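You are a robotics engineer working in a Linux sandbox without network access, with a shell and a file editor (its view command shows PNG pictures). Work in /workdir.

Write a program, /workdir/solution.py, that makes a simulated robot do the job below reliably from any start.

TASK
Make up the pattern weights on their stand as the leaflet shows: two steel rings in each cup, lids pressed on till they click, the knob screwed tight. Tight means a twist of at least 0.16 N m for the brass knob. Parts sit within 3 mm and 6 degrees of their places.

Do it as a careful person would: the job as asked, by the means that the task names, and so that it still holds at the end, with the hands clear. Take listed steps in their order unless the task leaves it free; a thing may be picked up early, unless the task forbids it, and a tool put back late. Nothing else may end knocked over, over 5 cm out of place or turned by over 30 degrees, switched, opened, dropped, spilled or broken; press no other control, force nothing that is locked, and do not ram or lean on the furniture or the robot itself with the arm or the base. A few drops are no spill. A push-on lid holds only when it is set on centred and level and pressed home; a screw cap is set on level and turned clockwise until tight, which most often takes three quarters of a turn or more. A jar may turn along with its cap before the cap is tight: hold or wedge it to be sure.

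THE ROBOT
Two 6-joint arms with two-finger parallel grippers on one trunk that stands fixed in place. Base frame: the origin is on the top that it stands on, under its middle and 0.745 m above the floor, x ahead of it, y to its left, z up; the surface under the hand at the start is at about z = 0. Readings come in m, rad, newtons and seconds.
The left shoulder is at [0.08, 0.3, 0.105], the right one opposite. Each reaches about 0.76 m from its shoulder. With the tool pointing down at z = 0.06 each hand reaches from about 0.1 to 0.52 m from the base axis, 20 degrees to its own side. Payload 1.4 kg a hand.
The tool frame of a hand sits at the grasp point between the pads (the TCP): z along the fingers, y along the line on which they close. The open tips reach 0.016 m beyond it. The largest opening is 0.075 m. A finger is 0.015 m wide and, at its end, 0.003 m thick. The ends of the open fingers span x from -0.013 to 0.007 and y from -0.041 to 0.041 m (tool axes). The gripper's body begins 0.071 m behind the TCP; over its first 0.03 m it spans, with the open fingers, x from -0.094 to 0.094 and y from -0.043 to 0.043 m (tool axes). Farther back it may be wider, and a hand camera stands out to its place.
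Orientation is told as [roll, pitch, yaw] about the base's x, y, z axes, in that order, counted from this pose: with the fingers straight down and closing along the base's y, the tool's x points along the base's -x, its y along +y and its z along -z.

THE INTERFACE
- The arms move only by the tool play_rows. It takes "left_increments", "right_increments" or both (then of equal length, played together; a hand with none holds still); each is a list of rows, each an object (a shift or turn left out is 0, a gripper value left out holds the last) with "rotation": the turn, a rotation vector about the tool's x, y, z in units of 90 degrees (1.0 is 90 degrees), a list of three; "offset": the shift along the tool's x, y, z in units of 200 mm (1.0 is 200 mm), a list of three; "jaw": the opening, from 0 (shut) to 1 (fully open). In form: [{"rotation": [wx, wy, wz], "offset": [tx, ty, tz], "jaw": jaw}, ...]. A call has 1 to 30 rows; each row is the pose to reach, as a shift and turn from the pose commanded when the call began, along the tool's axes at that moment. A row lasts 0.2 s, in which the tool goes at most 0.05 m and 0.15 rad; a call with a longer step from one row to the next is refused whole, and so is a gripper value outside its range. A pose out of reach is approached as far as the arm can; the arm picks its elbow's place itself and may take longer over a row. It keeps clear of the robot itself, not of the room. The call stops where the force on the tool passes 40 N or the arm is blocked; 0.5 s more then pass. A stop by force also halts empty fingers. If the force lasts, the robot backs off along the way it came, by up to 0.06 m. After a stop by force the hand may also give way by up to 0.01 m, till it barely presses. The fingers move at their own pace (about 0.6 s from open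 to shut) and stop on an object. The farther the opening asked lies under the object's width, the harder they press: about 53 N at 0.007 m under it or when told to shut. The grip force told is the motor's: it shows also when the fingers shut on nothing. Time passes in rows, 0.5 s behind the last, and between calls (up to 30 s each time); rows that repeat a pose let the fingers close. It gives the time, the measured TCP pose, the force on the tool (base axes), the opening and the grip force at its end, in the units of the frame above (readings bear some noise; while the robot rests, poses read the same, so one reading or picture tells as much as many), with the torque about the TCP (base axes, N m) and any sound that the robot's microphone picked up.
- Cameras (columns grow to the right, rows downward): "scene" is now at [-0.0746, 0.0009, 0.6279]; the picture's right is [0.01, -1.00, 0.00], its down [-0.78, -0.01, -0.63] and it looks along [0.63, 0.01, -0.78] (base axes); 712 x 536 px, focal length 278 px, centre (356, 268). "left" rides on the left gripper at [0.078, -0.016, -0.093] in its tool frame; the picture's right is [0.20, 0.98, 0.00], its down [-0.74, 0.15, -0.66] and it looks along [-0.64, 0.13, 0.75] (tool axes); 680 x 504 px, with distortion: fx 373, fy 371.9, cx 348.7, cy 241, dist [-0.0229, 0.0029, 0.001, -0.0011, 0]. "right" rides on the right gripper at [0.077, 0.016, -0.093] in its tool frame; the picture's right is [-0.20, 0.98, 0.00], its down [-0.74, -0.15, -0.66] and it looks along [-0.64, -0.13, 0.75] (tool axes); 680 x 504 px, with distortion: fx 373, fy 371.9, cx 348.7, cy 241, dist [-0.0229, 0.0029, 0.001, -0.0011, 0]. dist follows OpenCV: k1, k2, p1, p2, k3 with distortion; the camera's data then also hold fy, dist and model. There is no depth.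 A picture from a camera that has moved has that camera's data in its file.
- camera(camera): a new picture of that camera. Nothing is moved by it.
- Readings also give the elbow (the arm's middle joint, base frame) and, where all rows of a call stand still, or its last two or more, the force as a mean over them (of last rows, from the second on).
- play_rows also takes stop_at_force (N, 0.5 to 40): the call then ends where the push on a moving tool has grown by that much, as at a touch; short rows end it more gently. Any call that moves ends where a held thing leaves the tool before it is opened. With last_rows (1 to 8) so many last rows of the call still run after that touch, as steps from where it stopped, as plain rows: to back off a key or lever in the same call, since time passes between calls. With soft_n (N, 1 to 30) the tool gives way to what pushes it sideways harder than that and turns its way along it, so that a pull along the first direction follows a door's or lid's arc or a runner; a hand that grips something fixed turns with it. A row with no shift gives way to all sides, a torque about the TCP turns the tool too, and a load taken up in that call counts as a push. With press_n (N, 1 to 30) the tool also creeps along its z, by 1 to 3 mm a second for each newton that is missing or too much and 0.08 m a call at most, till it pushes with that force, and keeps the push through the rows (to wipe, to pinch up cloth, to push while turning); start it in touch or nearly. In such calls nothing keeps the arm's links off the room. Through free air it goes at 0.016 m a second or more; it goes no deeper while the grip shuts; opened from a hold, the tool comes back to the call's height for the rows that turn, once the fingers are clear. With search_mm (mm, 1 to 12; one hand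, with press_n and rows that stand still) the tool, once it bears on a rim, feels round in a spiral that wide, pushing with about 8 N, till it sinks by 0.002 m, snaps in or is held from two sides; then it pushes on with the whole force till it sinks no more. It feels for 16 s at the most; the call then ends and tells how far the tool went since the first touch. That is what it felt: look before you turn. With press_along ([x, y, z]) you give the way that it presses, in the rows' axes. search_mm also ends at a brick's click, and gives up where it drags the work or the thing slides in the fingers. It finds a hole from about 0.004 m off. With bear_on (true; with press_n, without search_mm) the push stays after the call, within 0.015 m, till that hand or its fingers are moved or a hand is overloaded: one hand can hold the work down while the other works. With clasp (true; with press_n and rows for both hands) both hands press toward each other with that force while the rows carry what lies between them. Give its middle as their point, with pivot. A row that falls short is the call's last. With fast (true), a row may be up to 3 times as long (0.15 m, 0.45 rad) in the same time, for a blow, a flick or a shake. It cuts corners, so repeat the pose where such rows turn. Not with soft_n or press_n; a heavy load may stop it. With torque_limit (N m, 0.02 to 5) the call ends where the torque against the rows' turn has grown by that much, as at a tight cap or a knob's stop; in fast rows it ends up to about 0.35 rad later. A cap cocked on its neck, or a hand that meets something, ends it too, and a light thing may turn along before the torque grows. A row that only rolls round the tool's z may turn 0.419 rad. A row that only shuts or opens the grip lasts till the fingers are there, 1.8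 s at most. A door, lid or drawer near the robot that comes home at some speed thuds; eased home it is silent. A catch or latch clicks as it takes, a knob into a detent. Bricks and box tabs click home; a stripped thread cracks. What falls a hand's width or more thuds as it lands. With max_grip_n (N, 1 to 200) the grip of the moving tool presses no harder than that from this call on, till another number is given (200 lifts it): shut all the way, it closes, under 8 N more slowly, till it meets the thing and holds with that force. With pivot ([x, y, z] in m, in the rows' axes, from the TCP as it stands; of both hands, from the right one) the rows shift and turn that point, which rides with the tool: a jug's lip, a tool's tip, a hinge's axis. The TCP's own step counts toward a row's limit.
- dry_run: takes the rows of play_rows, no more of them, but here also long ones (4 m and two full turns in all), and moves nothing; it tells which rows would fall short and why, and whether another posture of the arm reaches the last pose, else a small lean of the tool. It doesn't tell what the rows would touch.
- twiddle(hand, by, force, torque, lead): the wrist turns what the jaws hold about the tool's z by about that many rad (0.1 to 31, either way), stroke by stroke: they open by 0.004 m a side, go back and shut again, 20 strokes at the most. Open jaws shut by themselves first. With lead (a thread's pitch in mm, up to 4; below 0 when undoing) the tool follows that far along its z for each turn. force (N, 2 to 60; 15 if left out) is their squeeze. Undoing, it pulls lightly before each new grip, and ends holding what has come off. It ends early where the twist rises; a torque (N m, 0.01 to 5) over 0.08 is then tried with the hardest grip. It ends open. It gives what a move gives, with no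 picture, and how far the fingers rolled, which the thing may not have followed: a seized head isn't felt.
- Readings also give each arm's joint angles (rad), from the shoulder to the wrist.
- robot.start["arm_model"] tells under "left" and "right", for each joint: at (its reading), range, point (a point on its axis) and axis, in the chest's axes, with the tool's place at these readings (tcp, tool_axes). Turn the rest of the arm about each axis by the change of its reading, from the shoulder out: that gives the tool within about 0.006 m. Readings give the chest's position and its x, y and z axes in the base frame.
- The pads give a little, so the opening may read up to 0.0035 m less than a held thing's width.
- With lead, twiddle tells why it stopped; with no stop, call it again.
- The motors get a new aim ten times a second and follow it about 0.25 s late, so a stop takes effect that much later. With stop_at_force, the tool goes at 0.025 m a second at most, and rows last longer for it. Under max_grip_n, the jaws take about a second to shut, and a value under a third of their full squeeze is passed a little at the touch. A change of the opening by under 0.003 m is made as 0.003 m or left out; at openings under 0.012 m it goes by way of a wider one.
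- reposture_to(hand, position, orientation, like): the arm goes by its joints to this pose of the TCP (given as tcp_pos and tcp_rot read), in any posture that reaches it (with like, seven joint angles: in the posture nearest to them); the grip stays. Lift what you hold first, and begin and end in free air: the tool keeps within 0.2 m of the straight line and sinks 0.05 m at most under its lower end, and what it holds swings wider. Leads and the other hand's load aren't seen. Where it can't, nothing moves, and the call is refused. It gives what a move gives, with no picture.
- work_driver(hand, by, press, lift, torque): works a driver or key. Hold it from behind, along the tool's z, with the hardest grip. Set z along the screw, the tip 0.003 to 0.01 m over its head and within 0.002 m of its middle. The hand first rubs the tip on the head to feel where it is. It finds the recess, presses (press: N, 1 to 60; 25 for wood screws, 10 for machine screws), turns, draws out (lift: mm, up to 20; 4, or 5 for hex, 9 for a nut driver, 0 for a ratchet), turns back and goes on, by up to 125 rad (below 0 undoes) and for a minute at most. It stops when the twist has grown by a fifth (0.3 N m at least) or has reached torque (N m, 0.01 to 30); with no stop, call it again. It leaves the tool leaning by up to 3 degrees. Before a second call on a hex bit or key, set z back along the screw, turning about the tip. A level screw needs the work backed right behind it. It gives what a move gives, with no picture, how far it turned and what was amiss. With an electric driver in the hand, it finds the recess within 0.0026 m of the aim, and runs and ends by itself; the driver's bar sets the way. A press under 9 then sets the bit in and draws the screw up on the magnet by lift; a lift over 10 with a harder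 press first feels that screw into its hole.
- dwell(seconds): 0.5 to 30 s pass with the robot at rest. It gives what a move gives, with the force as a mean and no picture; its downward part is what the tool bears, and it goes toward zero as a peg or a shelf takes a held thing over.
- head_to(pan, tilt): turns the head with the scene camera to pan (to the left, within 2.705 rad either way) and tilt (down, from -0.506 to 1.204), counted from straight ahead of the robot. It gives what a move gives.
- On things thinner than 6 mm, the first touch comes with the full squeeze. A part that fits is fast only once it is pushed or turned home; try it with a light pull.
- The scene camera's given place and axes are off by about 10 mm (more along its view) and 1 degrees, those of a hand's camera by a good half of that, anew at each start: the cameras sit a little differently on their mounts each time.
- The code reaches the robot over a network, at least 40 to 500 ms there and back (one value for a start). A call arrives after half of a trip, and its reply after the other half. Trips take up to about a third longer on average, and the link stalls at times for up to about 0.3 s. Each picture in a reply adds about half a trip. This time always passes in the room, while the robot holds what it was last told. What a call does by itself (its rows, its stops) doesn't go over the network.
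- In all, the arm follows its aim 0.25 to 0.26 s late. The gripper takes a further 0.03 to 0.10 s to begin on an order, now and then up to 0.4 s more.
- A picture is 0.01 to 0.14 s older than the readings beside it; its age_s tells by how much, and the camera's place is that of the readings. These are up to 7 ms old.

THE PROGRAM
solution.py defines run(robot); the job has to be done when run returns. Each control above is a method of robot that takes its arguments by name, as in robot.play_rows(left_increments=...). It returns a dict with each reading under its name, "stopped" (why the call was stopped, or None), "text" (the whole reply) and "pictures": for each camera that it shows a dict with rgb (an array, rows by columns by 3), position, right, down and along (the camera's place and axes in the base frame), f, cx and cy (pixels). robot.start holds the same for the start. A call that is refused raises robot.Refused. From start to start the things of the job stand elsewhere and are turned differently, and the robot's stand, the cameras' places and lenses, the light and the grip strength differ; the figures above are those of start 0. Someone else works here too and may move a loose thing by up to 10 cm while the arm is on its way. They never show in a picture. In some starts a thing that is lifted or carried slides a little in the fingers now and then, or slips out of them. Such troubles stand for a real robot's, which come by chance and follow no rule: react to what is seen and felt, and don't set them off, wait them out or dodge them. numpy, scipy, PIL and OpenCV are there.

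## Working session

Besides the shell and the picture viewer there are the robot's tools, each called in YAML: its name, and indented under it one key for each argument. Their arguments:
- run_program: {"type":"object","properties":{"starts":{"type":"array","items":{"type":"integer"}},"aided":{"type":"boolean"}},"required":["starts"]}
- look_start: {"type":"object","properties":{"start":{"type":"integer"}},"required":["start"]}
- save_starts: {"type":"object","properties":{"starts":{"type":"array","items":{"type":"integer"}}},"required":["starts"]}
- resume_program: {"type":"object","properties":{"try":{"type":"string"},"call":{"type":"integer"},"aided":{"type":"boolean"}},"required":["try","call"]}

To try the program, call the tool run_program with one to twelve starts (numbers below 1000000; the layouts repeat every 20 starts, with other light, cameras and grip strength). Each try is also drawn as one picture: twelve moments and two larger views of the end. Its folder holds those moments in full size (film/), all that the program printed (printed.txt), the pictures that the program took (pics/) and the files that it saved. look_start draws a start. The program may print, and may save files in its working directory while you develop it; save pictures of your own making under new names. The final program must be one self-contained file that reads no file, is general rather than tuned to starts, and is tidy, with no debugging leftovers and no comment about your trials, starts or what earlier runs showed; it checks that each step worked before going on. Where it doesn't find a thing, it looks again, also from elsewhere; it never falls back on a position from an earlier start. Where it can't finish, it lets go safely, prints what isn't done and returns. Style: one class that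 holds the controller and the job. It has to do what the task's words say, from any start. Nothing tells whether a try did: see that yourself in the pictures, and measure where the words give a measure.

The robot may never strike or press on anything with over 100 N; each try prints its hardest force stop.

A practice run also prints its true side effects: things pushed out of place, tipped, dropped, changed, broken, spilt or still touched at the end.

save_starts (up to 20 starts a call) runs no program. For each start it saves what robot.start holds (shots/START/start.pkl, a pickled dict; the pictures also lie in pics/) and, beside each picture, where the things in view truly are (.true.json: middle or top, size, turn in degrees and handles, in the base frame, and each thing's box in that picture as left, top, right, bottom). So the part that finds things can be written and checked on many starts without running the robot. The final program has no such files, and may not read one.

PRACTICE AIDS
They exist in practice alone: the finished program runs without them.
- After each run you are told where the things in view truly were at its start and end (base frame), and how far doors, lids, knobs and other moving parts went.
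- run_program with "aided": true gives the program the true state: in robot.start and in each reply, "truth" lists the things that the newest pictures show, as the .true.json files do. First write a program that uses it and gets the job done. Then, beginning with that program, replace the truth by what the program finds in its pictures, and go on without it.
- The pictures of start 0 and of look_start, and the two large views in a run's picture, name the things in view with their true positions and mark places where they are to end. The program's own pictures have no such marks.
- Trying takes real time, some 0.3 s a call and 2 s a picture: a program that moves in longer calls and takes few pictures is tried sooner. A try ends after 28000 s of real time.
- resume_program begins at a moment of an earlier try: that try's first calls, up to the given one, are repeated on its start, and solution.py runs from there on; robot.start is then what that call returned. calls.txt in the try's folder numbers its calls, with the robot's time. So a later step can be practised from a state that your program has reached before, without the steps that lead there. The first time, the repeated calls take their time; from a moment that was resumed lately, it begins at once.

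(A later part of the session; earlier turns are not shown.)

```bash
cd /workdir && cat src/a.py
```

```text
"""Make up the pattern weights on their stand.

The hand cameras calibrate both arms on the things of the job. Each part is then found by its
colour and outline, taken level with the fingers leaning forward, and threaded onto the rod.
Poses are 4 x 4 matrices; lengths are in metres and angles in radians unless noted.
"""
from functools import partial
from itertools import islice, product
from types import SimpleNamespace

import cv2
import numpy as np
from scipy.spatial.transform import Rotation

MM = 0.001
UP = np.array([0.0, 0.0, 1.0])
SIXTH = np.pi / 3
FINGERS_DOWN = np.diag([-1.0, 1.0, -1.0])
MAP_STEP = 0.002

TRAY_FLOOR, BASE_TOP, ROD_TOP = 0.005, 0.0235, 0.165
CUP_HEIGHT, CUP_DEPTH = 0.027, 0.0232
FULL_OPENING = 0.075
FINGERTIP = np.array([6.4, 0.0, 16.5]) * MM          # the lowest corner of the leaning pads
JOINTS = [0, 1, 3, 4, 5, 6]
RAISED = np.array([-0.27, 1.68, 1.13, 1.57, 0.0])   # joints 2 to 6 with the hand high and near
TRAIL = np.array([5, 9, 12, 12, 9, 7]) * 1e-3        # how far friction keeps a joint behind
STIFFNESS = np.array([80, 80, 80, 10, 10, 10])       # of the joints, in N m per radian
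# An arm's errors: joint offsets, a shift of the whole, the camera's seat and the joints' play.
OFFSETS, SHIFT, SEAT, PLAY = slice(0, 6), slice(6, 9), slice(9, 15), slice(15, 21)
USUAL_ERRORS = np.r_[np.zeros(15), 0.002, 0.0004, 0.0002, 0.0004, 0.0008, 0.0004]
ERROR_SPREAD = np.r_[[0.01] * 3, [0.06] * 3, [0.015] * 3, [0.005] * 3, [0.007] * 3, 0.001, [0.0004] * 5]
VIEW_SPREAD = np.array([0.0002] * 3 + [0.001] * 3)
ROOT_PLATE = 0.053                                   # behind the TCP; the rod's top has to stay off it
MAP_CERTAINTY = np.diag(np.array([0.0015, 0.0015, 0.001]) ** -2)
PUSH = 28                                            # on a lid, in newtons
PULSE = (0.07, 0.55, 1, 1, 1, 0.55, 0.2, 0)          # the shares of that push, row by row
GAP = 0.007                                          # between an open finger and the part
HOVER = 0.012                                        # of a part over the rod while it is aimed
FIRM_GRIP = 45                                       # in newtons
KNOB_PINCH = 0.1605                                  # height of the fingertips that turn the knob
FREE_RUN = 10 * np.pi                                # of the knob, to just short of the pincushion
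KNOB_GRIP = 56                                       # in newtons; it slips before the thread is harmed
TIGHT = 0.38                                         # in N m: the twist asked for and the stack's drag
# Balls (tool frame: x, y, z, radius) around the fingers, the body's plate and the camera.
HAND_BALLS = np.array([[0, 0, 5, 42], [-20, 0, -40, 55], [-44, 0, -85, 75], [85, 0, -102, 32]]) * MM
BODY_BALLS = np.array([[85, 0, -102, 19], [-80, 35, -80, 22], [-80, -35, -80, 22]]) * MM
FINGER_BALLS = np.array([[0, 1, 11, 6], [-4, 2, -2, 8], [-18, 2, -8, 8], [-3, 7, -24, 10], [-32, 5, -26, 10]]) * MM


# ---------------------------------------------------------------- geometry

def pose(position=(0, 0, 0), turn=(0, 0, 0)):
    result = np.eye(4)
    result[:3, :3] = cv2.Rodrigues(np.array(turn, float))[0]
    result[:3, 3] = position
    return result


def upright(position, yaw=0.0):
    return pose(position, yaw * UP)


def apply(frame, points):
    return np.asarray(points) @ frame[:3, :3].T + frame[:3, 3]


def twist(step, pivot):
    """The motion that turns by step[3:] about the pivot and shifts by step[:3]."""
    return pose(pivot + step[:3], step[3:]) @ pose(-pivot)


def twist_basis(pivot):
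    """Maps a small twist about the pivot to the same twist about the origin."""
    basis = np.eye(6)
    basis[:3, 3:] = np.cross(pivot, np.eye(3)).T
    return basis


def turn_between(start, end):
    return Rotation.from_matrix(end[:3, :3] @ start[:3, :3].T).as_rotvec()


def glide(start, end, pace, turn_pace):
    """Poses that lead straight from start to end, in steps no longer than the paces."""
    step = np.r_[end[:3, 3] - start[:3, 3], turn_between(start, end)]
    count = int(max(np.linalg.norm(step[:3]) / pace, np.linalg.norm(step[3:]) / turn_pace)) + 1
    return [twist(step * share, start[:3, 3]) @ start for share in np.arange(1, count + 1) / count]


def yaw_of(frame):
    return np.arctan2(frame[1, 0], frame[0, 0])


def tilt_of(frame):
    return np.arccos(min(frame[2, 2], 1.0))


def wrap(angle, period=2 * np.pi):
    return (angle + period / 2) % period - period / 2


def toward(heading):
    return np.array([np.cos(heading), np.sin(heading), 0.0])


def hand_pose(position, pitch, heading, roll=0.0):
    """Tool pose with the fingers leaning by pitch from the vertical toward the heading."""
    result = pose(position)
    result[:3, :3] = Rotation.from_euler('xyz', [roll, -pitch, heading]).as_matrix() @ FINGERS_DOWN
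    return result


def axes_pose(position, axes):
    result = pose(position)
    result[:3, :3] = Rotation.from_matrix(np.transpose(axes)).as_matrix()
    return result


# ---------------------------------------------------------------- shapes (given in mm)

def loop(radius, height, sides=48):
    """Corners of a regular polygon with the given inner radius and a flat facing along x."""
    angles = (np.arange(sides) + 0.5) * 2 * np.pi / sides
    corner = radius / np.cos(np.pi / sides)
    return MM * np.c_[corner * np.cos(angles), corner * np.sin(angles), np.full(sides, height)]


def lathe(profile, sides=48):
    return np.vstack([loop(radius, height, sides) for radius, height in profile])


def slab(inset, height):
    """Outline of the stand's base, a rectangle with round corners."""
    corner = loop(CORNER - inset, height, 24)
    return corner + np.sign(corner) * [95 - CORNER, 64.7 - CORNER, 0] * MM


def shape(solids=(), creases=(), rims=(), lines=()):
    """Convex solids give silhouettes; creases show on the near side, rims from above."""
    return SimpleNamespace(solids=solids, creases=creases, rims=rims, lines=lines)


def stand_shape(covered_to):
    rod = lathe([(4.95, min(covered_to / MM, 150)), (4.95, 151), (4, 153)], 24)
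    stud = lathe([(3, 153), (3, 164), (2, 165)], 24)
    base = np.vstack([slab(0, 0), slab(0, 21.8)])
    return shape([base, rod, stud], [slab(0.3, 21.7)])


def finger_shape(opening, mirror):
    return shape(lines=[(np.array(edge) * MM + [0, side * opening / 2, 0]) * [1, mirror, 1]
                        for side, *edge in FINGER_EDGES])


CORNER = 10
RING = shape([lathe([(22.3, 0.3), (22.3, 6.8), (21.95, 7.55)])], [loop(21.95, 7.55)], [loop(6, 8)])
CUP = shape([lathe([(27.6, 0), (28, 0.7), (28, 26.4)], 6)], [loop(28, 26.4, 6)], [loop(24.3, 27.05, 6)])
LID = shape([lathe([(28, 5.6), (28, 12.05)], 6)], [loop(28, 12.05, 6)], [loop(5.3, 13.1)])
HELD_LID = shape(LID.solids, LID.creases + [loop(23, 0, 6)], LID.rims)
CUSHION = shape([lathe([(25.3, 0), (27.9, 13.5), (27.3, 17.5), (25.2, 21), (22, 23.5), (18, 24.5)])])
KNOB = shape([lathe([(12, 0), (14, 1), (14, 15.6), (12.3, 18.3), (7, 19.6)])])
UPTURNED_KNOB = shape([KNOB.solids[0] * [1, 1, -1] + 19.6 * MM * UP], rims=[loop(3, 19.6)])
LYING_KNOB = shape([lathe([(12, -9.7), (13.8, -8), (13.8, 8), (12, 9.7)])[:, [0, 2, 1]] + 13.6 * MM * UP])


def part_kind(model, hue, side, width, height, pinch, sinks=0.0, period=None):
    """A part is held with the fingertips pinch above its underside, and sinks into the one below.

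    One that is not round looks the same again after a turn by its period.
    """
    return SimpleNamespace(shape=model, hue=hue, side=side, width=width * MM, height=height * MM,
                           pinch=pinch * MM, sinks=sinks * MM, period=period,
                           radius=width * MM * (0.58 if period else 0.5))


COLOURS = {'white': 'grey', 'wooden': 'wood', 'purple': 'purple'}
KINDS = {
    **{f'{colour} cup': part_kind(CUP, hue, 'left', 56, 27, 16, period=SIXTH)
       for colour, hue in COLOURS.items()},
    **{f'{colour} lid': part_kind(LID, hue, 'left', 56, 13.2, 5, 5.5, period=SIXTH)
       for colour, hue in COLOURS.items()},
    'ring': part_kind(RING, 'grey', 'right', 45, 8, 0),
    'pincushion': part_kind(CUSHION, 'red', 'right', 56, 25, 10),
    'knob': part_kind(KNOB, 'brass', 'right', 28, 20, 5),
    'upturned knob': part_kind(UPTURNED_KNOB, 'brass', 'right', 28, 20, 5),
    'lying knob': part_kind(LYING_KNOB, 'brass', 'right', 28, 27, 8, period=np.pi),
}

STEPS = [step for colour in COLOURS for step in (f'{colour} cup', 'ring', 'ring', f'{colour} lid')]
STEPS += ['pincushion', 'knob']

FINGER_EDGES = [(1, (6.46, 23.81, -50.38), (6.41, 3.97, -2.48)),
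                (1, (6.27, 6.78, -6.03), (6.19, 3.53, 12.88)),
                (1, (-49.17, 2.3, -33.02), (-2.72, -0.46, 19.61)),
                (-1, (-47.03, -1.99, -30.39), (-10.75, 0.28, 10.33)),
                (-1, (-2.36, 0.05, 16.37), (1.53, -0.07, 16.59)),
                (-1, (6.65, -21.73, -45.78), (6.35, -4.5, -3.95)),
                (-1, (6.38, -6.74, -7.59), (6.32, -2.92, 14.05))]
FINGER_SOLIDS = [MM * np.array(corners) for corners in (
    [(6.4, 0, 16.6), (-6, 0, 16.6), (6.4, 3, 16.6), (6.4, 7.8, -11.6), (-31, 0, -11.6),
     (6.4, 0, -11.6)],
    [(6.4, 7.8, -11.6), (-31, 0, -11.6), (6.4, 0, -11.6), (6.4, 26, -54), (-50, 0, -33),
     (-62, 0, -66), (6.4, 0, -66), (6.4, 27, -66)])]

# Edges are sought in brightness and, with more weight, in two colour differences.
CONTRAST = np.float32([[0.5, 0.5, 0.5], [0.9, -1.8, 0.9], [0.9, 0, -0.9]]).T
NO_FIT = SimpleNamespace(place=np.eye(4), quality=0.0, count=0, matches=[])

# Hues as (R + B - 2 G, R - B) of the logarithms, counted from the green of the table.
HUES = {'green': (-0.03, -0.03), 'grey': (0.2, 0.0), 'wood': (0.115, 0.465),
        'purple': (0.76, -0.09), 'red': (0.89, 0.68), 'brass': (-0.31, 0.77)}


# ---------------------------------------------------------------- pictures

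def make_view(picture):
    """Frees a picture of distortion and prepares it for the search of edges and colours."""
    focal = np.array([picture['f'], picture.get('fy', picture['f'])])
    centre = np.array([picture['cx'], picture['cy']])
    lens = np.array([[focal[0], 0, centre[0]], [0, focal[1], centre[1]], [0, 0, 1]])
    image = picture['rgb'].astype(np.float32)
    grid = cv2.initUndistortRectifyMap(lens, np.array(picture.get('dist', [0] * 5), float), None,
                                       lens, image.shape[1::-1], cv2.CV_32FC1)
    image = cv2.remap(image, *grid, cv2.INTER_CUBIC, borderMode=cv2.BORDER_REPLICATE)
    image = cv2.GaussianBlur(np.clip(image, 0, 255), (0, 0), 0.7)
    camera = axes_pose(picture['position'], [picture[k] for k in ('right', 'down', 'along')])
    return SimpleNamespace(image=image, contrast=image @ CONTRAST, focal=focal, centre=centre,
                           camera=camera, slopes=None, hidden=np.zeros(image.shape[:2], bool))


def project(view, points):
    local = apply(np.linalg.inv(view.camera), points)
    return local[..., :2] / np.maximum(local[..., 2:], 0.005) * view.focal + view.centre


def in_sight(view, pixels, margin=3):
    height, width = view.hidden.shape
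    column, row = np.moveaxis(pixels.round().astype(int), -1, 0)
    inside = (column >= margin) & (column < width - margin) & (row >= margin) & (row < height - margin)
    return inside & ~view.hidden[row.clip(0, height - 1), column.clip(0, width - 1)]


def cover(view, solids, margin=2):
    """The pixels that the convex solids cover, with a margin."""
    mask = np.zeros(view.hidden.shape, np.uint8)
    for solid in solids:
        cv2.fillConvexPoly(mask, cv2.convexHull(project(view, solid).round().astype(np.int32)), 1)
    return cv2.dilate(mask, np.ones((2 * margin + 1,) * 2)) > 0


def without(view, mask):
    """The same view, but no edge is sought under the mask."""
    return SimpleNamespace(**{**vars(view), 'hidden': view.hidden | mask, 'slopes': None})


def sample(image, pixels):
    pixels = pixels.astype(np.float32)
    return cv2.remap(image, pixels[..., 0], pixels[..., 1], cv2.INTER_LINEAR,
                     borderMode=cv2.BORDER_REPLICATE)


def outline(view, model, place, spacing=4.0):
    """Points on the visible edges of a shape (in its own frame), their pixels and normals."""
    eye = apply(np.linalg.inv(place), view.camera[:3, 3])
    edges = [np.array(line)[None] for line in model.lines]
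    for solid in model.solids:
        order = cv2.convexHull(project(view, apply(place, solid)).astype(np.float32), returnPoints=False)
        edges.append(np.stack([solid[order[:, 0]], solid[np.roll(order[:, 0], -1)]], 1))
    for whole, loops in ((False, model.creases), (True, model.rims)):
        for corners in loops:
            if eye[2] > corners[0, 2]:
                sides = np.stack([corners, np.roll(corners, -1, 0)], 1)
                outward = np.cross(sides[:, 1] - sides[:, 0], UP)
                edges.append(sides[whole | (np.sum(outward * (eye - corners), 1) > 0)])
    if not edges:
        return np.zeros((0, 3)), np.zeros((0, 2)), np.zeros((0, 2))
    edges = np.concatenate(edges)
    ends = project(view, apply(place, edges))
    runs = ends[:, 1] - ends[:, 0]
    lengths = np.linalg.norm(runs, axis=1).clip(1e-6, 1500)
    reach = np.cumsum(lengths)
    marks = np.arange(spacing / 2, reach[-1], spacing)
    index = np.searchsorted(reach, marks)
    share = 1 - (reach[index] - marks) / lengths[index]
    points = edges[index, 0] + (edges[index, 1] - edges[index, 0]) * share[:, None]
    pixels = project(view, apply(place, points))
    normals = runs[index, ::-1] * [-1, 1] / lengths[index, None]
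    seen = in_sight(view, pixels)
    return points[seen], pixels[seen], normals[seen]


def match_edges(view, model, place, span):
    """Pairs each outline point with the best edge within span pixels along its normal."""
    points, pixels, normals = outline(view, model, place)
    if len(points) == 0:
        return None
    steps = np.arange(-span - 1.5, span + 1.6, 0.5)
    colours = sample(view.contrast, pixels[:, None] + normals[:, None] * steps[:, None])
    slope = np.linalg.norm(colours[:, 4:] - colours[:, :-4], axis=2)
    steps = steps[2:-2]
    is_peak = (slope[:, 1:-1] >= slope[:, :-2]) & (slope[:, 1:-1] >= slope[:, 2:])
    merit = is_peak * np.minimum(slope[:, 1:-1], 45) * np.exp(-0.5 * (steps[1:-1] / (0.8 * span)) ** 2)
    best, rows = merit.argmax(1) + 1, np.arange(len(points))
    before, peak, after = (slope[rows, best + k] for k in (-1, 0, 1))
    offset = steps[best] + 0.25 * np.clip((before - after) / np.minimum(before - 2 * peak + after, -1e-6), -2, 2)
    weights = np.clip((peak - 5) / 12, 0, 1) * (merit.max(1) > 0)
    return SimpleNamespace(view=view, points=points, pixels=pixels + normals * offset[:, None],
                           normals=normals, weights=weights)


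def edge_errors(match, place):
    """Pixel errors of a match and their derivatives by a twist of the shape about the origin."""
    view, points = match.view, apply(place, match.points)
    local = apply(np.linalg.inv(view.camera), points)
    depth = np.maximum(local[:, 2:], 0.005)
    errors = np.sum((match.pixels - project(view, points)) * match.normals, 1)
    across = match.normals * view.focal / depth
    slope = np.c_[across, -np.sum(across * local[:, :2] / depth, 1)] @ view.camera[:3, :3].T
    return errors, np.c_[slope, np.cross(points, slope)]


def refine(views, model, guess, spread, spans=(6, 4, 3, 2, 2), pivot=None, start=None):
    """Fits a shape to the edges in the views, given a guess with its spread along its own axes.

    The result holds the place, the share of the outline that lies on edges, and the matches.
    """
    pivot = guess[:3, 3] if pivot is None else pivot
    place, scaled = guess if start is None else start, np.kron(np.eye(2), guess[:3, :3]) * spread
    for span in spans:
        matches = [m for m in (match_edges(view, model, place, span) for view in views) if m]
        if not matches:
            return NO_FIT
        trust = np.concatenate([m.weights for m in matches])
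        errors, slopes = map(np.concatenate, zip(*(edge_errors(m, place) for m in matches)))
        moved = apply(place @ np.linalg.inv(guess), pivot)
        so_far = np.linalg.solve(scaled, np.r_[moved - pivot, turn_between(guess, place)])
        slopes, step = slopes @ twist_basis(moved) @ scaled, np.zeros(6)
        for scale in np.geomspace(0.7 * span, max(0.7, 0.2 * span), 5):
            weights = trust / (1 + ((errors - slopes @ step) / scale) ** 2) ** 2
            certainty = slopes.T @ (slopes * weights[:, None]) + np.eye(6)
            step = np.linalg.solve(certainty, slopes.T @ (weights * errors) - so_far)
        place = twist(scaled @ step, moved) @ place
    on_edge = (np.abs(errors - slopes @ step) < 1.0) & (trust > 0.3)
    for match in matches:
        match.weights, weights = np.split(weights, [len(match.weights)])
    return SimpleNamespace(place=place, quality=on_edge.mean(), count=len(errors), matches=matches,
                           certainty=certainty / np.outer(spread, spread))


def shift_grid(*axes):
    """All sums of steps along the axes, each given as (direction, reach, step)."""
    shifts = np.zeros((1, 3))
    for direction, reach, step in axes:
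        steps = np.arange(-round(reach / step), round(reach / step) + 1) * step
        shifts = (shifts[:, None] + np.outer(steps, direction)).reshape(-1, 3)
    return shifts


def search(view, model, places, shifts):
    """For each place, the shifted one that best lays the shape on edges; the best ones first."""
    if view.slopes is None:
        smooth = cv2.GaussianBlur(view.contrast, (0, 0), 1.5)
        along_x, along_y = cv2.Sobel(smooth, -1, 1, 0) / 8, cv2.Sobel(smooth, -1, 0, 1) / 8
        strengths = np.array([np.linalg.norm(along_x * np.cos(a) + along_y * np.sin(a), axis=2)
                              for a in np.arange(8) * np.pi / 8], np.float32)
        excess = (strengths - np.roll(strengths, 4, 0)).clip(-3, None)
        view.slopes = np.pad(excess / (np.abs(excess) + 5) * ~view.hidden, ((0, 0), (1, 1), (1, 1)))
    found, to_camera = [], np.linalg.inv(view.camera)
    moves = np.float32(shifts @ view.camera[:3, :3])[:, None]
    for place in places:
        points, _, normals = outline(view, model, place, 6.0)
        if len(points) < 6:
            continue
        directions = np.round(np.arctan2(normals[:, 1], normals[:, 0]) / (np.pi / 8)).astype(int) % 8
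        local = np.float32(apply(to_camera @ place, points)) + moves
        column, row = ((local[..., k] / np.maximum(local[..., 2], 0.005) * view.focal[k] + view.centre[k] + 1.5)
                       .clip(0, view.slopes.shape[2 - k] - 1).astype(int) for k in (0, 1))
        votes = view.slopes[directions, row, column].mean(1)
        found.append((votes.max(), pose(shifts[votes.argmax()]) @ place))
    return [place for _, place in sorted(found, key=lambda entry: -entry[0])]


def best_fit(view, model, guess, starts, spread, spans=(4, 3, 2, 2), pivot=None):
    """The fit from several starts that has the most support."""
    fits = [refine([view], model, start if guess is None else guess, spread, spans, pivot, start)
            for start in starts]
    return max(fits, key=support, default=NO_FIT)


def support(fit):
    return fit.count * (fit.quality - 0.55)


def shows_rims(view, model, place):
    """Tells whether the holes and inner rims of a shape lie on edges, as far as they are in view."""
    match = match_edges(view, shape(rims=model.rims), place, 2) if model.rims else None
    return match is None or np.mean((np.abs(edge_errors(match, place)[0]) < 1.3) & (match.weights > 0.3)) > 0.55


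def shows_hole(view, place):
    """Tells whether the upper face of a standing knob has the dark hole for the stud."""
    faces = lathe([(0, 19.6), (1.5, 19.6), (3, 19.6)]), loop(8, 19.6)
    middle, around = (sample(view.image, project(view, apply(place, face))[None]).sum(-1) for face in faces)
    return middle.min() < 0.4 * np.median(around)


def sighted(view, point):
    """A point from one view with its certainty: high across the line of sight, low along it."""
    ray = point - view.camera[:3, 3]
    along = np.outer(ray, ray) / (ray @ ray)
    return point, (np.eye(3) - along) / 0.0005 ** 2 + along / 0.006 ** 2


def blend(*estimates):
    """The likeliest point, given estimates of it as (point, certainty)."""
    return np.linalg.solve(sum(certainty for _, certainty in estimates),
                           sum(certainty @ point for point, certainty in estimates))


def seen_share(view, model, place):
    return in_sight(view, project(view, apply(place, model.solids[0]))).mean()


def hue_of(colours):
    red, green, blue = np.moveaxis(np.log(colours + 8), -1, 0)
    return np.stack([red + blue - 2 * green, red - blue], -1)


def table_map(view, height):
    """The view laid out on a level plane: its grid, the hue there, and where it was seen."""
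    grid = np.stack(np.meshgrid(np.arange(0.05, 0.66, MAP_STEP), np.arange(-0.68, 0.68, MAP_STEP),
                                [height], indexing='ij'), -1)[:, :, 0]
    pixels = project(view, grid)
    sight = grid - view.camera[:3, 3]
    steep = -sight[..., 2] > 0.3 * np.linalg.norm(sight, axis=2)
    return grid, hue_of(sample(view.image, pixels.clip(-9, 2000))), in_sight(view, pixels) & steep


def table_green(view):
    """The hue of the table, which is the greenest wide area in view."""
    _, hues, seen = table_map(view, 0.0)
    hues = hues[seen]
    return np.median(hues[hues[:, 0] < np.percentile(hues[:, 0], 60)], 0)


def hue_names(hues, green):
    distances = np.linalg.norm((hues - green)[..., None, :] - np.array(list(HUES.values())), axis=-1)
    return np.array(list(HUES))[distances.argmin(-1)]


def green_around(view, green, kind, place):
    """The share of green beside a part, which tells it from a drawing on the leaflet."""
    pixels = project(view, apply(place, loop(kind.radius / MM + 9, 0)))[None]
    seen = in_sight(view, pixels)
    return np.sum(seen & (hue_names(hue_of(sample(view.image, pixels)), green) == 'green')) / max(seen.sum(), 1)


def disc(radius, size):
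    return cv2.circle(np.zeros((size, size), np.float32), (size // 2,) * 2, round(radius / MAP_STEP), 1, -1)


def share_under(pattern, mask, seen):
    """The share of a pattern that the mask fills, for each place of the pattern on the map."""
    counted, found = (cv2.filter2D(np.float32(layer), -1, np.float32(pattern / pattern.sum()))
                      for layer in (seen, mask & seen))
    return found / np.maximum(counted, 0.6)


def colour_spots(view, green):
    """Round patches that may be parts, as (hue, place, score), the likeliest first."""
    grid, hues, seen = table_map(view, 0.016)
    names, spots = hue_names(hues, green), []
    for hue, radius in {kind.hue: kind.width / 2 for kind in KINDS.values()}.items():
        around = disc(radius + 0.018, 51) - disc(radius + 0.008, 51)
        score = (share_under(disc(radius, 51), names == hue, seen)
                 - 0.6 * share_under(around, names == hue, seen)
                 - 0.4 * share_under(around, names != 'green', seen))
        score = cv2.GaussianBlur(score, (0, 0), 1.5)
        is_top = (score > 0.3) & (score == cv2.dilate(score, disc(0.03, 31).astype(np.uint8)))
        for point, value in zip(grid[is_top], score[is_top]):
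            if all(other != hue or flat_distance(point, near) > 0.03 for other, near, _ in spots):
                spots.append((hue, point, value))
    return sorted(spots, key=lambda spot: -spot[2])


def stand_spot(view, green):
    """Rough place of the stand, from the grey rectangle of its base, with a score up to 1."""
    grid, hues, seen = (layer[::2, ::2] for layer in table_map(view, 0.016))
    grey, best = hue_names(hues, green) == 'grey', (-1.0, None)
    across = 2 * MAP_STEP * np.stack(np.mgrid[-35:36, -35:36], -1)
    for yaw in np.arange(0, np.pi, 0.04):
        beyond = (np.abs(across @ upright(UP, yaw)[:2, :2]) - [0.095, 0.065]).max(2)
        score = (share_under((beyond < 0) & (beyond > -0.02), grey, seen)
                 - share_under((beyond > 0.004) & (beyond < 0.016), grey, seen))
        if score.max() > best[0]:
            best = score.max(), upright(grid.reshape(-1, 3)[score.argmax()] * [1, 1, 0], yaw)
    return best


# ---------------------------------------------------------------- kinematics

def chain(arm, joints):
    """The tool pose at these joint angles and each joint's twist about the origin."""
    frame, points, axes = np.eye(4), [], []
    for point, axis, change in zip(arm.points, arm.axes, joints - arm.zero):
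        points.append(apply(frame, point))
        axes.append(frame[:3, :3] @ axis)
        joint = pose(turn=axis * change)
        joint[:3, 3] = point - joint[:3, :3] @ point
        frame = frame @ joint
    return frame @ arm.tool, np.c_[np.cross(points, axes), axes].T


def tool_pose(arm, joints):
    """Where the tool truly is when the joints read these angles."""
    return pose(arm.errors[SHIFT]) @ chain(arm, joints + arm.errors[OFFSETS])[0]


def camera_pose(arm, joints, trailing):
    """Where the hand camera truly is, and how its pose changes with the arm's errors."""
    tool, screws = chain(arm, joints + arm.errors[OFFSETS] - arm.errors[PLAY] * trailing)
    tool = pose(arm.errors[SHIFT]) @ tool
    camera = tool @ twist(arm.errors[SEAT], arm.mount[:3, 3]) @ arm.mount
    mount = twist_basis(camera[:3, 3]) @ np.kron(np.eye(2), tool[:3, :3])
    return camera, np.c_[screws, np.eye(6, 3), mount, -screws * trailing]


def tip_slopes(arm, joints):
    """How the fingertips shift with each joint."""
    tool, screws = chain(arm, joints)
    return (twist_basis(-apply(tool, FINGERTIP)) @ screws)[:3]


def joint_step(arm, joints, target):
    """A step of the joints toward a pose of the bare chain, and the size of the miss before it."""
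    tool, screws = chain(arm, joints)
    miss = np.r_[target[:3, 3] - tool[:3, 3], 0.2 * turn_between(tool, target)]
    slopes = twist_basis(-tool[:3, 3]) @ screws * [[1], [1], [1], [0.2], [0.2], [0.2]]
    return np.linalg.solve(slopes.T @ slopes + 1e-5 * np.eye(6), slopes.T @ miss), np.linalg.norm(miss)


def solve_joints(arm, target, near=None, margin=0.06):
    """Joint readings that bring the tool truly to the target, or None if it is out of reach."""
    target = pose(-arm.errors[SHIFT]) @ target
    joints = np.r_[bearing(arm, target[:3, 3]) * arm.mirror, RAISED] if near is None else near + arm.errors[OFFSETS]
    for _ in range(30):
        step, miss = joint_step(arm, joints, target)
        if miss < 2e-5:
            joints = joints - arm.errors[OFFSETS]
            free = np.minimum(joints - arm.limits[:, 0], arm.limits[:, 1] - joints)
            return joints if free.min() > margin and joints[2] > 0.4 else None
        joints = joints + step * min(1, 0.4 / np.abs(step).max())
    return None


def bearing(arm, point):
    return np.arctan2(point[1] - arm.points[0][1], point[0] - arm.points[0][0])


def flat_distance(one, other):
    return np.linalg.norm((np.asarray(one) - other)[..., :2], axis=-1)
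```

```bash
cd /workdir && cat src/b.py
```

```text
# ---------------------------------------------------------------- the controller and the job

class PatternWeights:
    """Controls both arms and makes up the weights."""

    def __init__(self, robot):
        self.robot = robot
        self.reply = robot.start
        self.arms = {side: self.make_arm(side) for side in ('left', 'right')}
        self.greens = {}
        self.things = []
        self.sightings = []
        self.stand = None
        self.stack_top = BASE_TOP
        self.trays = []
        self.failed_grips = []
        self.done = []
        self.cup_turn = 0.0
        self.open_lids = 0
        self.stud = None
        self.knob_turned = 0.0

    def make_arm(self, side):
        model, mirror = self.reply['arm_model'][side], 1 if side == 'right' else -1
        chest = axes_pose(self.reply['chest position'], self.reply['chest axes'])
        axes = np.array(model['axis'])[JOINTS] @ chest[:3, :3].T
        arm = SimpleNamespace(
            side=side, mirror=mirror, errors=USUAL_ERRORS.copy(), mount_prior=None,
            held=None, jaw=FULL_OPENING,
            zero=np.array(model['at'])[JOINTS], limits=np.array(model['range'])[JOINTS],
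            points=apply(chest, np.array(model['point'])[JOINTS]),
            axes=axes / np.linalg.norm(axes, axis=1, keepdims=True),
            tool=chest @ axes_pose(model['tcp'], model['tool_axes']),
            mount=axes_pose([0.0773, 0.016 * mirror, -0.0933],
                            [(-0.2027 * mirror, 0.9792, 0), (-0.7385, -0.1529 * mirror, -0.6567),
                             (-0.6431, -0.133 * mirror, 0.7541)]))
        arm.told_mount = np.linalg.inv(self.read_pose(arm)) @ make_view(self.reply['pictures'][side]).camera
        self.rest_aim(arm)
        return arm

    # ------------------------------------------------------------ readings and motion

    def listen(self, reply):
        """Counts the lids that are heard to click home or to spring open."""
        heard = ' '.join(line for line in reply['text'].splitlines() if line.startswith('heard'))
        self.open_lids = max(self.open_lids + heard.count('pop') - heard.count('snap') - heard.count('click'), 0)
        return reply

    def read_pose(self, arm):
        roll, pitch, yaw = self.reply[f'{arm.side}_tcp_rot']
        return hand_pose(self.reply[f'{arm.side}_tcp_pos'], -pitch, yaw, roll)

    def joints(self, arm, read_pose=None):
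        """The joint readings, made finer by the tool pose that was read with them."""
        target = self.read_pose(arm) if read_pose is None else read_pose
        joints = np.array(self.reply[f'{arm.side}_joint angles'])[JOINTS]
        return joints + joint_step(arm, joints, target)[0]

    def tool(self, arm):
        return tool_pose(arm, self.joints(arm) - arm.errors[PLAY] * arm.trailing)

    def other(self, arm):
        return self.arms['left' if arm.side == 'right' else 'right']

    def opening(self, arm):
        return self.reply[f'{arm.side}_opening']

    def rest_aim(self, arm):
        """After a stop the robot counts its next rows from where the arm has got to."""
        arm.aim = self.joints(arm)
        arm.command = chain(arm, arm.aim)[0]
        arm.trailing = np.zeros(6)

    def play(self, arm, path, lead=True, **options):
        """Sends rows that lead through the sets of joint angles; tells whether all of them were played."""
        commands, speed = [arm.command], 3 if options.get('fast') else 1
        for joints in path:
            arm.trailing = np.clip(arm.trailing + (joints - arm.aim) / 0.006, -1, 1) * lead
            arm.aim = joints
            arm.command = chain(arm, joints + (TRAIL + arm.errors[PLAY]) * arm.trailing)[0]
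            commands += glide(commands[-1], arm.command, 0.049 * speed, 0.148 * speed)
        for first in range(0, len(commands) - 1, 30):
            rows = [{'offset': (step[:3, 3] / 0.2).tolist(), 'jaw': arm.jaw / FULL_OPENING,
                     'rotation': (turn_between(np.eye(4), step) / (np.pi / 2)).tolist()}
                    for step in np.linalg.inv(commands[first]) @ commands[first + 1:first + 31]]
            self.reply = self.listen(self.robot.play_rows(**{f'{arm.side}_increments': rows}, **options))
            if self.reply['stopped'] or 'as far as the arm can' in self.reply['text']:
                self.rest_aim(arm)
                return False
        return True

    @staticmethod
    def swing_path(arm, start, end, pace=0.03):
        """Joint angles, one set a row, that ease from start to end."""
        tools = [chain(arm, joints)[0] for joints in np.linspace(start, end, 9)]
        need = max(max(np.linalg.norm(b[:3, 3] - a[:3, 3]), 0.3 * np.linalg.norm(turn_between(a, b)))
                   for a, b in zip(tools, tools[1:]))
        count = int(np.ceil(8 * need / pace)) + 1
        strides = np.r_[0.5, np.ones(count - 1), 0.5]
        return [start + (end - start) * share for share in np.cumsum(strides) / strides.sum()] + [end]

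    def line(self, arm, target, pace=0.015, **options):
        """Moves the tool straight to the target; tells whether it got there unstopped."""
        path = [arm.aim]
        for tool in glide(tool_pose(arm, arm.aim), target, pace, pace / 0.15):
            path.append(solve_joints(arm, tool, path[-1], 0.0))
            if path[-1] is None:
                return False
        return self.play(arm, path[1:] + path[-1:], **options)

    def shift(self, arm, offset, **options):
        return self.line(arm, pose(offset) @ tool_pose(arm, arm.aim), **options)

    def settle(self, arm, target, within=0.0012):
        """Brings the tool to a nearby target, with a dying shake that frees the joints of friction."""
        for _ in range(3):
            goal = solve_joints(arm, target, arm.aim, 0.0)
            if goal is None:
                return False
            sway = tip_slopes(arm, goal) * [[1], [1], [2]]
            stroke = min(TRAIL * list(product((1, -1), repeat=6)), key=lambda way: np.linalg.norm(sway @ way))
            shake = [goal + stroke * size * (-1) ** (row // 2) for row, size in enumerate(np.linspace(2.0, 0.5, 18))]
            if not self.play(arm, self.swing_path(arm, arm.aim, goal)[:-2] + shake + [goal], lead=False):
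                return False
            arm.command = chain(arm, (goal + self.joints(arm)) / 2)[0]
            if np.linalg.norm(self.tool(arm)[:3, 3] - target[:3, 3]) < within:
                break
        return True

    def set_jaw(self, arm, opening, **options):
        arm.jaw = float(np.clip(opening, 0, FULL_OPENING))
        self.play(arm, [arm.aim] * 3, **options)

    def obstacles(self, skip=None):
        """Upright cylinders (x, y, radius, top) around what stands on the table."""
        found = [(0, 0, 9, 0.013)]
        found += [(*thing.place[:2, 3], thing.kind.radius, thing.place[2, 3] + thing.kind.height)
                  for thing in self.things if thing is not skip]
        if self.stand:
            centre = self.stand.place[:2, 3]
            found += [(*centre, 0.008, ROD_TOP), (*centre, 0.033, self.stack_top)]
            found += [(*apply(self.stand.place, [x, y, 0])[:2], 0.047, BASE_TOP)
                      for x in (-0.063, 0, 0.063) for y in (-0.032, 0.032)]
        return np.array(found)

    @staticmethod
    def clearance(tool, balls, obstacles):
        centres = apply(tool, balls[:, :3])[:, None]
        beside = np.maximum(flat_distance(centres[..., :2], obstacles[:, :2]) - obstacles[:, 2], 0)
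        above = np.maximum(centres[..., 2] - obstacles[:, 3], 0)
        return (np.hypot(beside, above) - balls[:, 3:]).min()

    def hand_gap(self, arm, tool):
        """The room between this hand, at a pose, and the other hand with all that is under it."""
        centres = apply(tool_pose(self.other(arm), self.other(arm).aim), HAND_BALLS[:, :3])
        return min(self.clearance(tool, HAND_BALLS, np.array([[x, y, 0, z]])) - radius
                   for (x, y, z), radius in zip(centres, HAND_BALLS[:, 3]))

    @staticmethod
    def camera_room(arm, joints):
        """How far the camera, on its stalk, is from the arm's own base."""
        return flat_distance((chain(arm, joints)[0] @ arm.mount)[:3, 3], arm.points[0])

    def clears_arm(self, arm, joints):
        return self.camera_room(arm, joints) > 0.13

    def reachable(self, arm, target, bend=0.55):
        """Joint angles for a pose, with the elbow bent enough for the arm to follow well, or None."""
        joints = solve_joints(arm, target)
        return joints if joints is not None and joints[2] > bend and self.clears_arm(arm, joints) else None

    def swing(self, arm, goal):
        """Swings the arm to these joint angles, by way of a raised posture where needed."""
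        obstacles = self.obstacles()
        start = arm.aim
        up, down = np.r_[start[0], RAISED], np.r_[goal[0], RAISED]
        paths, scores = [], []
        for stops in ([goal], [up, goal], [down, goal], [up, down, goal]):
            path = sum((self.swing_path(arm, a, b) for a, b in zip([start] + stops, stops)), [])
            tools = [tool_pose(arm, joints) for joints in [start] + path]
            gaps = np.array([(self.clearance(tool, HAND_BALLS, obstacles), self.hand_gap(arm, tool)) for tool in tools])
            wanted = np.minimum(0.025, gaps[[0, -1]].min(0) - 0.002)
            paths.append(path)
            scores.append(np.minimum(gaps.min(0) - wanted, 0).sum()
                          - 0.01 * (not all(self.clears_arm(arm, joints) for joints in path)))
            if scores[-1] == 0:
                break
        return self.play(arm, paths[int(np.argmax(scores))]) and self.catch_up(arm)

    def catch_up(self, arm, within=0.003):
        """Where a free hand has come to rest well off its aim, it goes on from there to the aim."""
        here, goal = self.joints(arm), arm.aim
        if np.linalg.norm(tip_slopes(arm, goal) @ (here - goal)) < within:
            return True
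        arm.aim, arm.command = here, chain(arm, here + (TRAIL + arm.errors[PLAY]) * arm.trailing)[0]
        return self.play(arm, self.swing_path(arm, here, goal))

    def travel(self, arm, target):
        goal = solve_joints(arm, target, margin=0.02)
        return goal is not None and self.swing(arm, goal)

    def park(self, arm):
        goal = np.r_[-0.9, RAISED]
        if np.abs(goal - arm.aim).max() > 0.05:
            self.swing(arm, goal)

    def vantage(self, arm, point, pitch, swivel=0.0, distance=0.24, lift=0.0, wary=False):
        """Joint angles, as near to the wish as can be, from which the camera sees a point.

        The point shows beyond the fingertips, or with lift so many radians nearer to them.
        A wary hand stays above the rod or well away from it, as the stand may have been moved.
        """
        obstacles = self.obstacles()
        changes = sorted(product(np.arange(-0.75, 0.5, 0.15), np.arange(-1.6, 1.7, 0.2), (-0.05, 0, 0.05)),
                         key=lambda change: np.abs(change) @ [2, 1, 6])
        for room, (lean, turn, farther) in product((0.04, 0.026), changes):
            heading, slant = bearing(arm, point) + swivel + turn, pitch + lean + 0.4 + lift
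            eye = point + (distance + farther) * (np.cos(slant) * UP - np.sin(slant) * toward(heading))
            target = hand_pose((0, 0, 0), pitch + lean, heading)
            target[:3, 3] = eye - apply(target, arm.mount[:3, 3])
            if wary and target[2, 3] < ROD_TOP + 0.025 and flat_distance(target[:3, 3], point) < 0.155:
                continue
            if (flat_distance(eye, arm.points[0]) > 0.12 and self.hand_gap(arm, target) > room
                    and self.clearance(target, HAND_BALLS, obstacles) > 0.03):
                joints = self.reachable(arm, target)
                if joints is not None:
                    return joints
        return None

    # ------------------------------------------------------------ seeing

    def scene_view(self):
        view = make_view(self.listen(self.robot.camera(camera='scene'))['pictures']['scene'])
        self.greens.setdefault('scene', table_green(view))
        return view

    def hand_view(self, arm):
        view = make_view(self.listen(self.robot.camera(camera=arm.side))['pictures'][arm.side])
        view.joints = self.joints(arm, view.camera @ np.linalg.inv(arm.told_mount))
        view.trailing = arm.trailing
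        view.tool = tool_pose(arm, view.joints - arm.errors[PLAY] * arm.trailing)
        if arm.mount_prior is None:
            self.find_mount(arm, view)
        view.camera = camera_pose(arm, view.joints, view.trailing)[0]
        view = without(view, cover(view, self.finger_solids(arm, view.tool), 4))
        view.hidden[415:] = True
        if arm.side not in self.greens:
            self.greens[arm.side] = table_green(view)
        return view

    def finger_solids(self, arm, tool, sides=(1, -1)):
        half = [0, self.opening(arm) / 2, 0]
        return [apply(tool, (solid + half) * [1, side, 1]) for solid in FINGER_SOLIDS for side in sides]

    def find_mount(self, arm, view):
        """Finds how the camera sits on the hand from where it sees the fingers."""
        view.camera = arm.mount
        fingers, eye = finger_shape(self.opening(arm), arm.mirror), arm.mount[:3, 3]
        right, down, along = arm.mount[:3, :3].T
        starts = search(view, fingers, [pose(along * depth) for depth in np.linspace(-0.012, 0.012, 7)],
                        shift_grid((right, 0.016, 0.0007), (down, 0.016, 0.0007)))
        fit = best_fit(view, fingers, np.eye(4), starts[:3], ERROR_SPREAD[SEAT], (8, 5, 3, 2, 2), eye)
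        correction = np.linalg.inv(fit.place)
        arm.errors[SEAT] = np.r_[apply(correction, eye) - eye, turn_between(np.eye(4), correction)]
        arm.mount_prior = arm.errors[SEAT].copy(), fit.certainty
        return fit

    @staticmethod
    def fit_part(view, kind, point, doubt=1.0, reach=0.012):
        """Fits a part that stands near the point; doubt widens the spread of height and tilt."""
        ray = point - view.camera[:3, 3]
        step = 2.2 * np.linalg.norm(ray) / view.focal[0]
        shifts = shift_grid(((1, 0, 0), reach, step), ((0, 1, 0), reach, step))
        yaws = np.arange(0, kind.period, SIXTH / 8) if kind.period else [0.0]
        starts = search(view, kind.shape, [upright([*point[:2], TRAY_FLOOR], yaw) for yaw in yaws], shifts)
        if starts:
            deeper = [pose(ray / ray[2] * 0.001 * doubt * k) @ starts[0] for k in (-3, -1.5, 0, 1.5, 3)]
            starts = search(view, kind.shape, deeper, shifts[np.abs(shifts).max(1) < 0.004])[:3]
        spread = [0.01, 0.01, 0.002 * doubt, 0.008 * doubt, 0.008 * doubt, 0.1]
        return best_fit(view, kind.shape, None, starts, spread)

    @staticmethod
    def fit_near(view, model, places, reach, leeway):
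        """Fits a shape that is at one of the places, but for its height, which is known within reach."""
        starts = search(view, model, places, shift_grid((UP, reach, 0.0005), (view.camera[:3, 0], 0.003, 0.0005)))
        return best_fit(view, model, None, starts[:3], [leeway, leeway, 0.003, 0.02, 0.02, 0.1])

    def parts_in(self, view, green, doubt, names):
        """Those of the named parts that a view shows clearly, each with its fit."""
        fits = [(name, self.fit_part(view, kind, point, doubt))
                for hue, point, _ in colour_spots(view, green) for name, kind in KINDS.items()
                if name in names and kind.hue == hue and np.linalg.norm(point - view.camera[:3, 3]) < 0.4]
        taken, found = [], []
        for name, fit in sorted(fits, key=lambda entry: -support(entry[1])):
            kind = KINDS[name]
            if (fit.quality < 0.7 or not shows_rims(view, kind.shape, fit.place)
                    or name == ('knob' if shows_hole(view, fit.place) else 'upturned knob')
                    or any(flat_distance(fit.place[:3, 3], point) < 0.03 for point in taken)):
                continue
            taken.append(fit.place[:3, 3])
            if seen_share(view, kind.shape, fit.place) > 0.5 and green_around(view, green, kind, fit.place) > 0.3:
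                found.append((name, fit))
        return found

    def note_part(self, name, place):
        """Enters a part in the map, or gives the entry that it already has."""
        for thing in self.things:
            if thing.name == name and flat_distance(thing.place[:3, 3], place[:3, 3]) < 0.03:
                return thing
        thing = SimpleNamespace(name=name, kind=KINDS[name], place=upright([*place[:2, 3], TRAY_FLOOR], yaw_of(place)))
        self.things.append(thing)
        return thing

    def fit_stand(self, view, reach, doubt=1.0, place=None):
        """Fits the stand within reach of a place, by default where it was last known to be."""
        model, place = stand_shape(self.stack_top), self.stand.place if place is None else place
        if self.stack_top > BASE_TOP:
            stack = apply(place, lathe([(31, BASE_TOP / MM), (31, self.stack_top / MM)]))
            view = without(view, cover(view, [stack]) & ~cover(view, [apply(place, rod) for rod in model.solids[1:]], 6))
        step = max(0.001, reach / 24)
        places = [pose(rise * doubt * UP) @ place @ upright((0, 0, 0), yaw)
                  for rise in (-0.002, 0, 0.002) for yaw in np.array([-1, 0, 1]) * reach]
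        starts = search(view, model, places, shift_grid(((1, 0, 0), reach, step), ((0, 1, 0), reach, step)))
        spread = [reach, reach, 0.002 * doubt, 0.006 * doubt, 0.006 * doubt, 2 * reach]
        return best_fit(view, model, place, starts[:3], spread, (6, 4, 3, 2, 2))

    def spot_stand(self):
        """Finds the stand roughly, with the scene camera and the arms out of its way."""
        for arm in self.arms.values():
            self.park(arm)
        view = self.scene_view()
        score, place = stand_spot(view, self.greens['scene'])
        if score < 0.4:
            raise RuntimeError('the stand is not to be seen')
        self.stand = SimpleNamespace(kind=None, place=place)
        return view

    def view_stand(self, arm, pitch, swivel, doubt):
        """A view of the whole stand and its fit; a stand that was moved is sought anew."""
        for _ in range(3):
            goal = self.vantage(arm, self.stand.place[:3, 3] + 0.04 * UP, pitch, swivel, 0.33, 0.2, wary=True)
            if goal is not None and self.swing(arm, goal):
                view = self.hand_view(arm)
                fit = self.fit_stand(view, 0.05, doubt)
                if fit.quality > 0.68:
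                    return view, fit
            self.spot_stand()
            swivel += 0.15
        raise RuntimeError('the stand could not be measured')

    # ------------------------------------------------------------ calibration

    def sight(self, arm, view, fits):
        """Takes a view, with the things that were fitted in it, into the calibration."""
        self.sightings.append(SimpleNamespace(arm=arm, view=view, pairs=self.paired(fits), jitter=np.zeros(6)))
        view.slopes = None
        self.adjust()

    def paired(self, fits):
        """The matches of the good fits, each turned into the frame that its thing has in the map."""
        pairs = []
        for thing, fit in fits:
            if fit.quality > 0.68 and fit.count > 25:
                turned = yaw_of(fit.place) - yaw_of(thing.place)
                if thing.kind is None or thing.kind.period:
                    turned -= wrap(turned, SIXTH)
                fit.matches[0].points = apply(upright((0, 0, 0), turned), fit.matches[0].points)
                pairs.append((thing, fit.matches[0]))
        return pairs

    def review_sightings(self):
        """Fits everything anew in each view, now that the cameras' places are nearly known."""
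        spread = [0.003, 0.003, 0.002, 0.005, 0.005, 0.02]
        for sighting in self.sightings:
            view = sighting.view
            models = [(thing, stand_shape(BASE_TOP)) for thing, _ in sighting.pairs if thing.kind is None]
            models += [(thing, thing.kind.shape) for thing in self.things]
            sighting.pairs = self.paired([
                (thing, refine([view], model, thing.place, spread, (3, 2, 2))) for thing, model in models
                if seen_share(view, model, thing.place) > 0.5
                and np.linalg.norm(thing.place[:3, 3] - view.camera[:3, 3]) < 0.42])
        self.adjust()
        confirmed = [thing for sighting in self.sightings for thing, _ in sighting.pairs]
        self.things = [thing for thing in self.things if any(thing is other for other in confirmed)]

    def adjust(self):
        """Fits the arms' errors and the things' places to all sightings, and drops false ones."""
        while True:
            for _ in range(4):
                misfits = self.adjust_once()
            worst = max(misfits, key=lambda misfit: misfit[0], default=(0.0,))
            if worst[0] < 2.0:
                return
            worst[1].pairs = [pair for pair in worst[1].pairs if pair is not worst[2]]

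    def adjust_once(self):
        arms = list(self.arms.values())
        things = list({id(thing): thing for s in self.sightings for thing, _ in s.pairs}.values())
        sizes = [len(USUAL_ERRORS)] * len(arms) + [3] * len(things) + [6] * len(self.sightings)
        owners = arms + things + self.sightings
        columns = {id(owner): slice(end - size, end) for owner, size, end in zip(owners, sizes, np.cumsum(sizes))}
        normal, pull, misfits = np.eye(sum(sizes)), np.zeros(sum(sizes)), []
        for arm in arms:
            certainty, expected = np.diag(ERROR_SPREAD ** -2), USUAL_ERRORS.copy()
            at_rest = np.c_[(twist_basis(-arm.tool[:3, 3]) @ chain(arm, arm.zero)[1])[:3], np.eye(3, 15)]
            certainty += at_rest.T @ at_rest / 0.008 ** 2
            if arm.mount_prior:
                expected[SEAT], certainty[SEAT, SEAT] = arm.mount_prior
            normal[columns[id(arm)], columns[id(arm)]] = certainty
            pull[columns[id(arm)]] = certainty @ (expected - arm.errors)
        for sighting in self.sightings:
            own = columns[id(sighting)]
            normal[own, own], pull[own] = np.diag(VIEW_SPREAD ** -2), -sighting.jitter / VIEW_SPREAD ** 2
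            camera, by_errors = camera_pose(sighting.arm, sighting.view.joints, sighting.view.trailing)
            sighting.view.camera = twist(sighting.jitter, camera[:3, 3]) @ camera
            for pair in sighting.pairs:
                thing, match = pair
                errors, slopes = edge_errors(match, thing.place)
                basis = np.zeros((6, len(pull)))
                basis[:, columns[id(sighting.arm)]] = -by_errors
                basis[:, own] = -twist_basis(camera[:3, 3])
                basis[:, columns[id(thing)]] = twist_basis(thing.place[:3, 3])[:, [0, 1, 5]]
                if thing.kind and not thing.kind.period:
                    basis[:, columns[id(thing)].stop - 1] = 0
                weighted = slopes.T * match.weights / 4
                normal += basis.T @ (weighted @ slopes) @ basis
                pull += basis.T @ (weighted @ errors)
                misfits.append((np.sqrt(np.average(errors ** 2, weights=match.weights)), sighting, pair))
        step = np.linalg.solve(normal, pull)
        for arm in arms:
            arm.errors += step[columns[id(arm)]]
        for sighting in self.sightings:
            sighting.jitter += step[columns[id(sighting)]]
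        for thing in things:
            x, y, yaw = step[columns[id(thing)]]
            thing.place = upright(thing.place[:3, 3] + [x, y, 0], yaw_of(thing.place) + yaw)
        return misfits

    def calibrate(self):
        """Learns the errors of each arm from views of its tray and of the stand, and maps the parts."""
        for arm in self.arms.values():
            self.play(arm, self.swing_path(arm, arm.aim, np.r_[arm.aim[0], RAISED]))
        spots = colour_spots(self.spot_stand(), self.greens['scene'])
        spots = np.array([point for _, point, score in spots if score > 0.55])
        for arm in self.arms.values():
            middle = np.median(spots[(self.stand.place[1, 3] - spots[:, 1]) * arm.mirror > 0.08], 0)
            self.trays.append(middle)
            for pitch, swivel, distance, doubt in ((0.0, 0.0, 0.26, 5), (0.3, 0.4, 0.24, 5),
                                                   (0.3, -0.4, 0.24, 3), (0.65, 0.0, 0.22, 2)):
                goal = self.vantage(arm, middle + [0, swivel / 8, 0], pitch, swivel, distance, 0.2 - pitch / 6)
                if goal is not None and self.swing(arm, goal):
                    view = self.hand_view(arm)
                    self.sight(arm, view, [(self.note_part(name, fit.place), fit)
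                                           for name, fit in self.parts_in(view, self.greens[arm.side], doubt, STEPS)])
            for index, (pitch, swivel) in enumerate(((0.35, 0.0), (0.5, 0.6), (0.5, -0.6))):
                view, fit = self.view_stand(arm, pitch, swivel, 2)
                if flat_distance(fit.place[:3, 3], self.stand.place[:3, 3]) > (0.01 if index else 0.025):
                    self.stand = SimpleNamespace(kind=None, place=upright([*fit.place[:2, 3], 0], yaw_of(fit.place)))
                self.sight(arm, view, [(self.stand, fit)])
            self.park(arm)
        self.review_sightings()
        self.sightings.clear()
```

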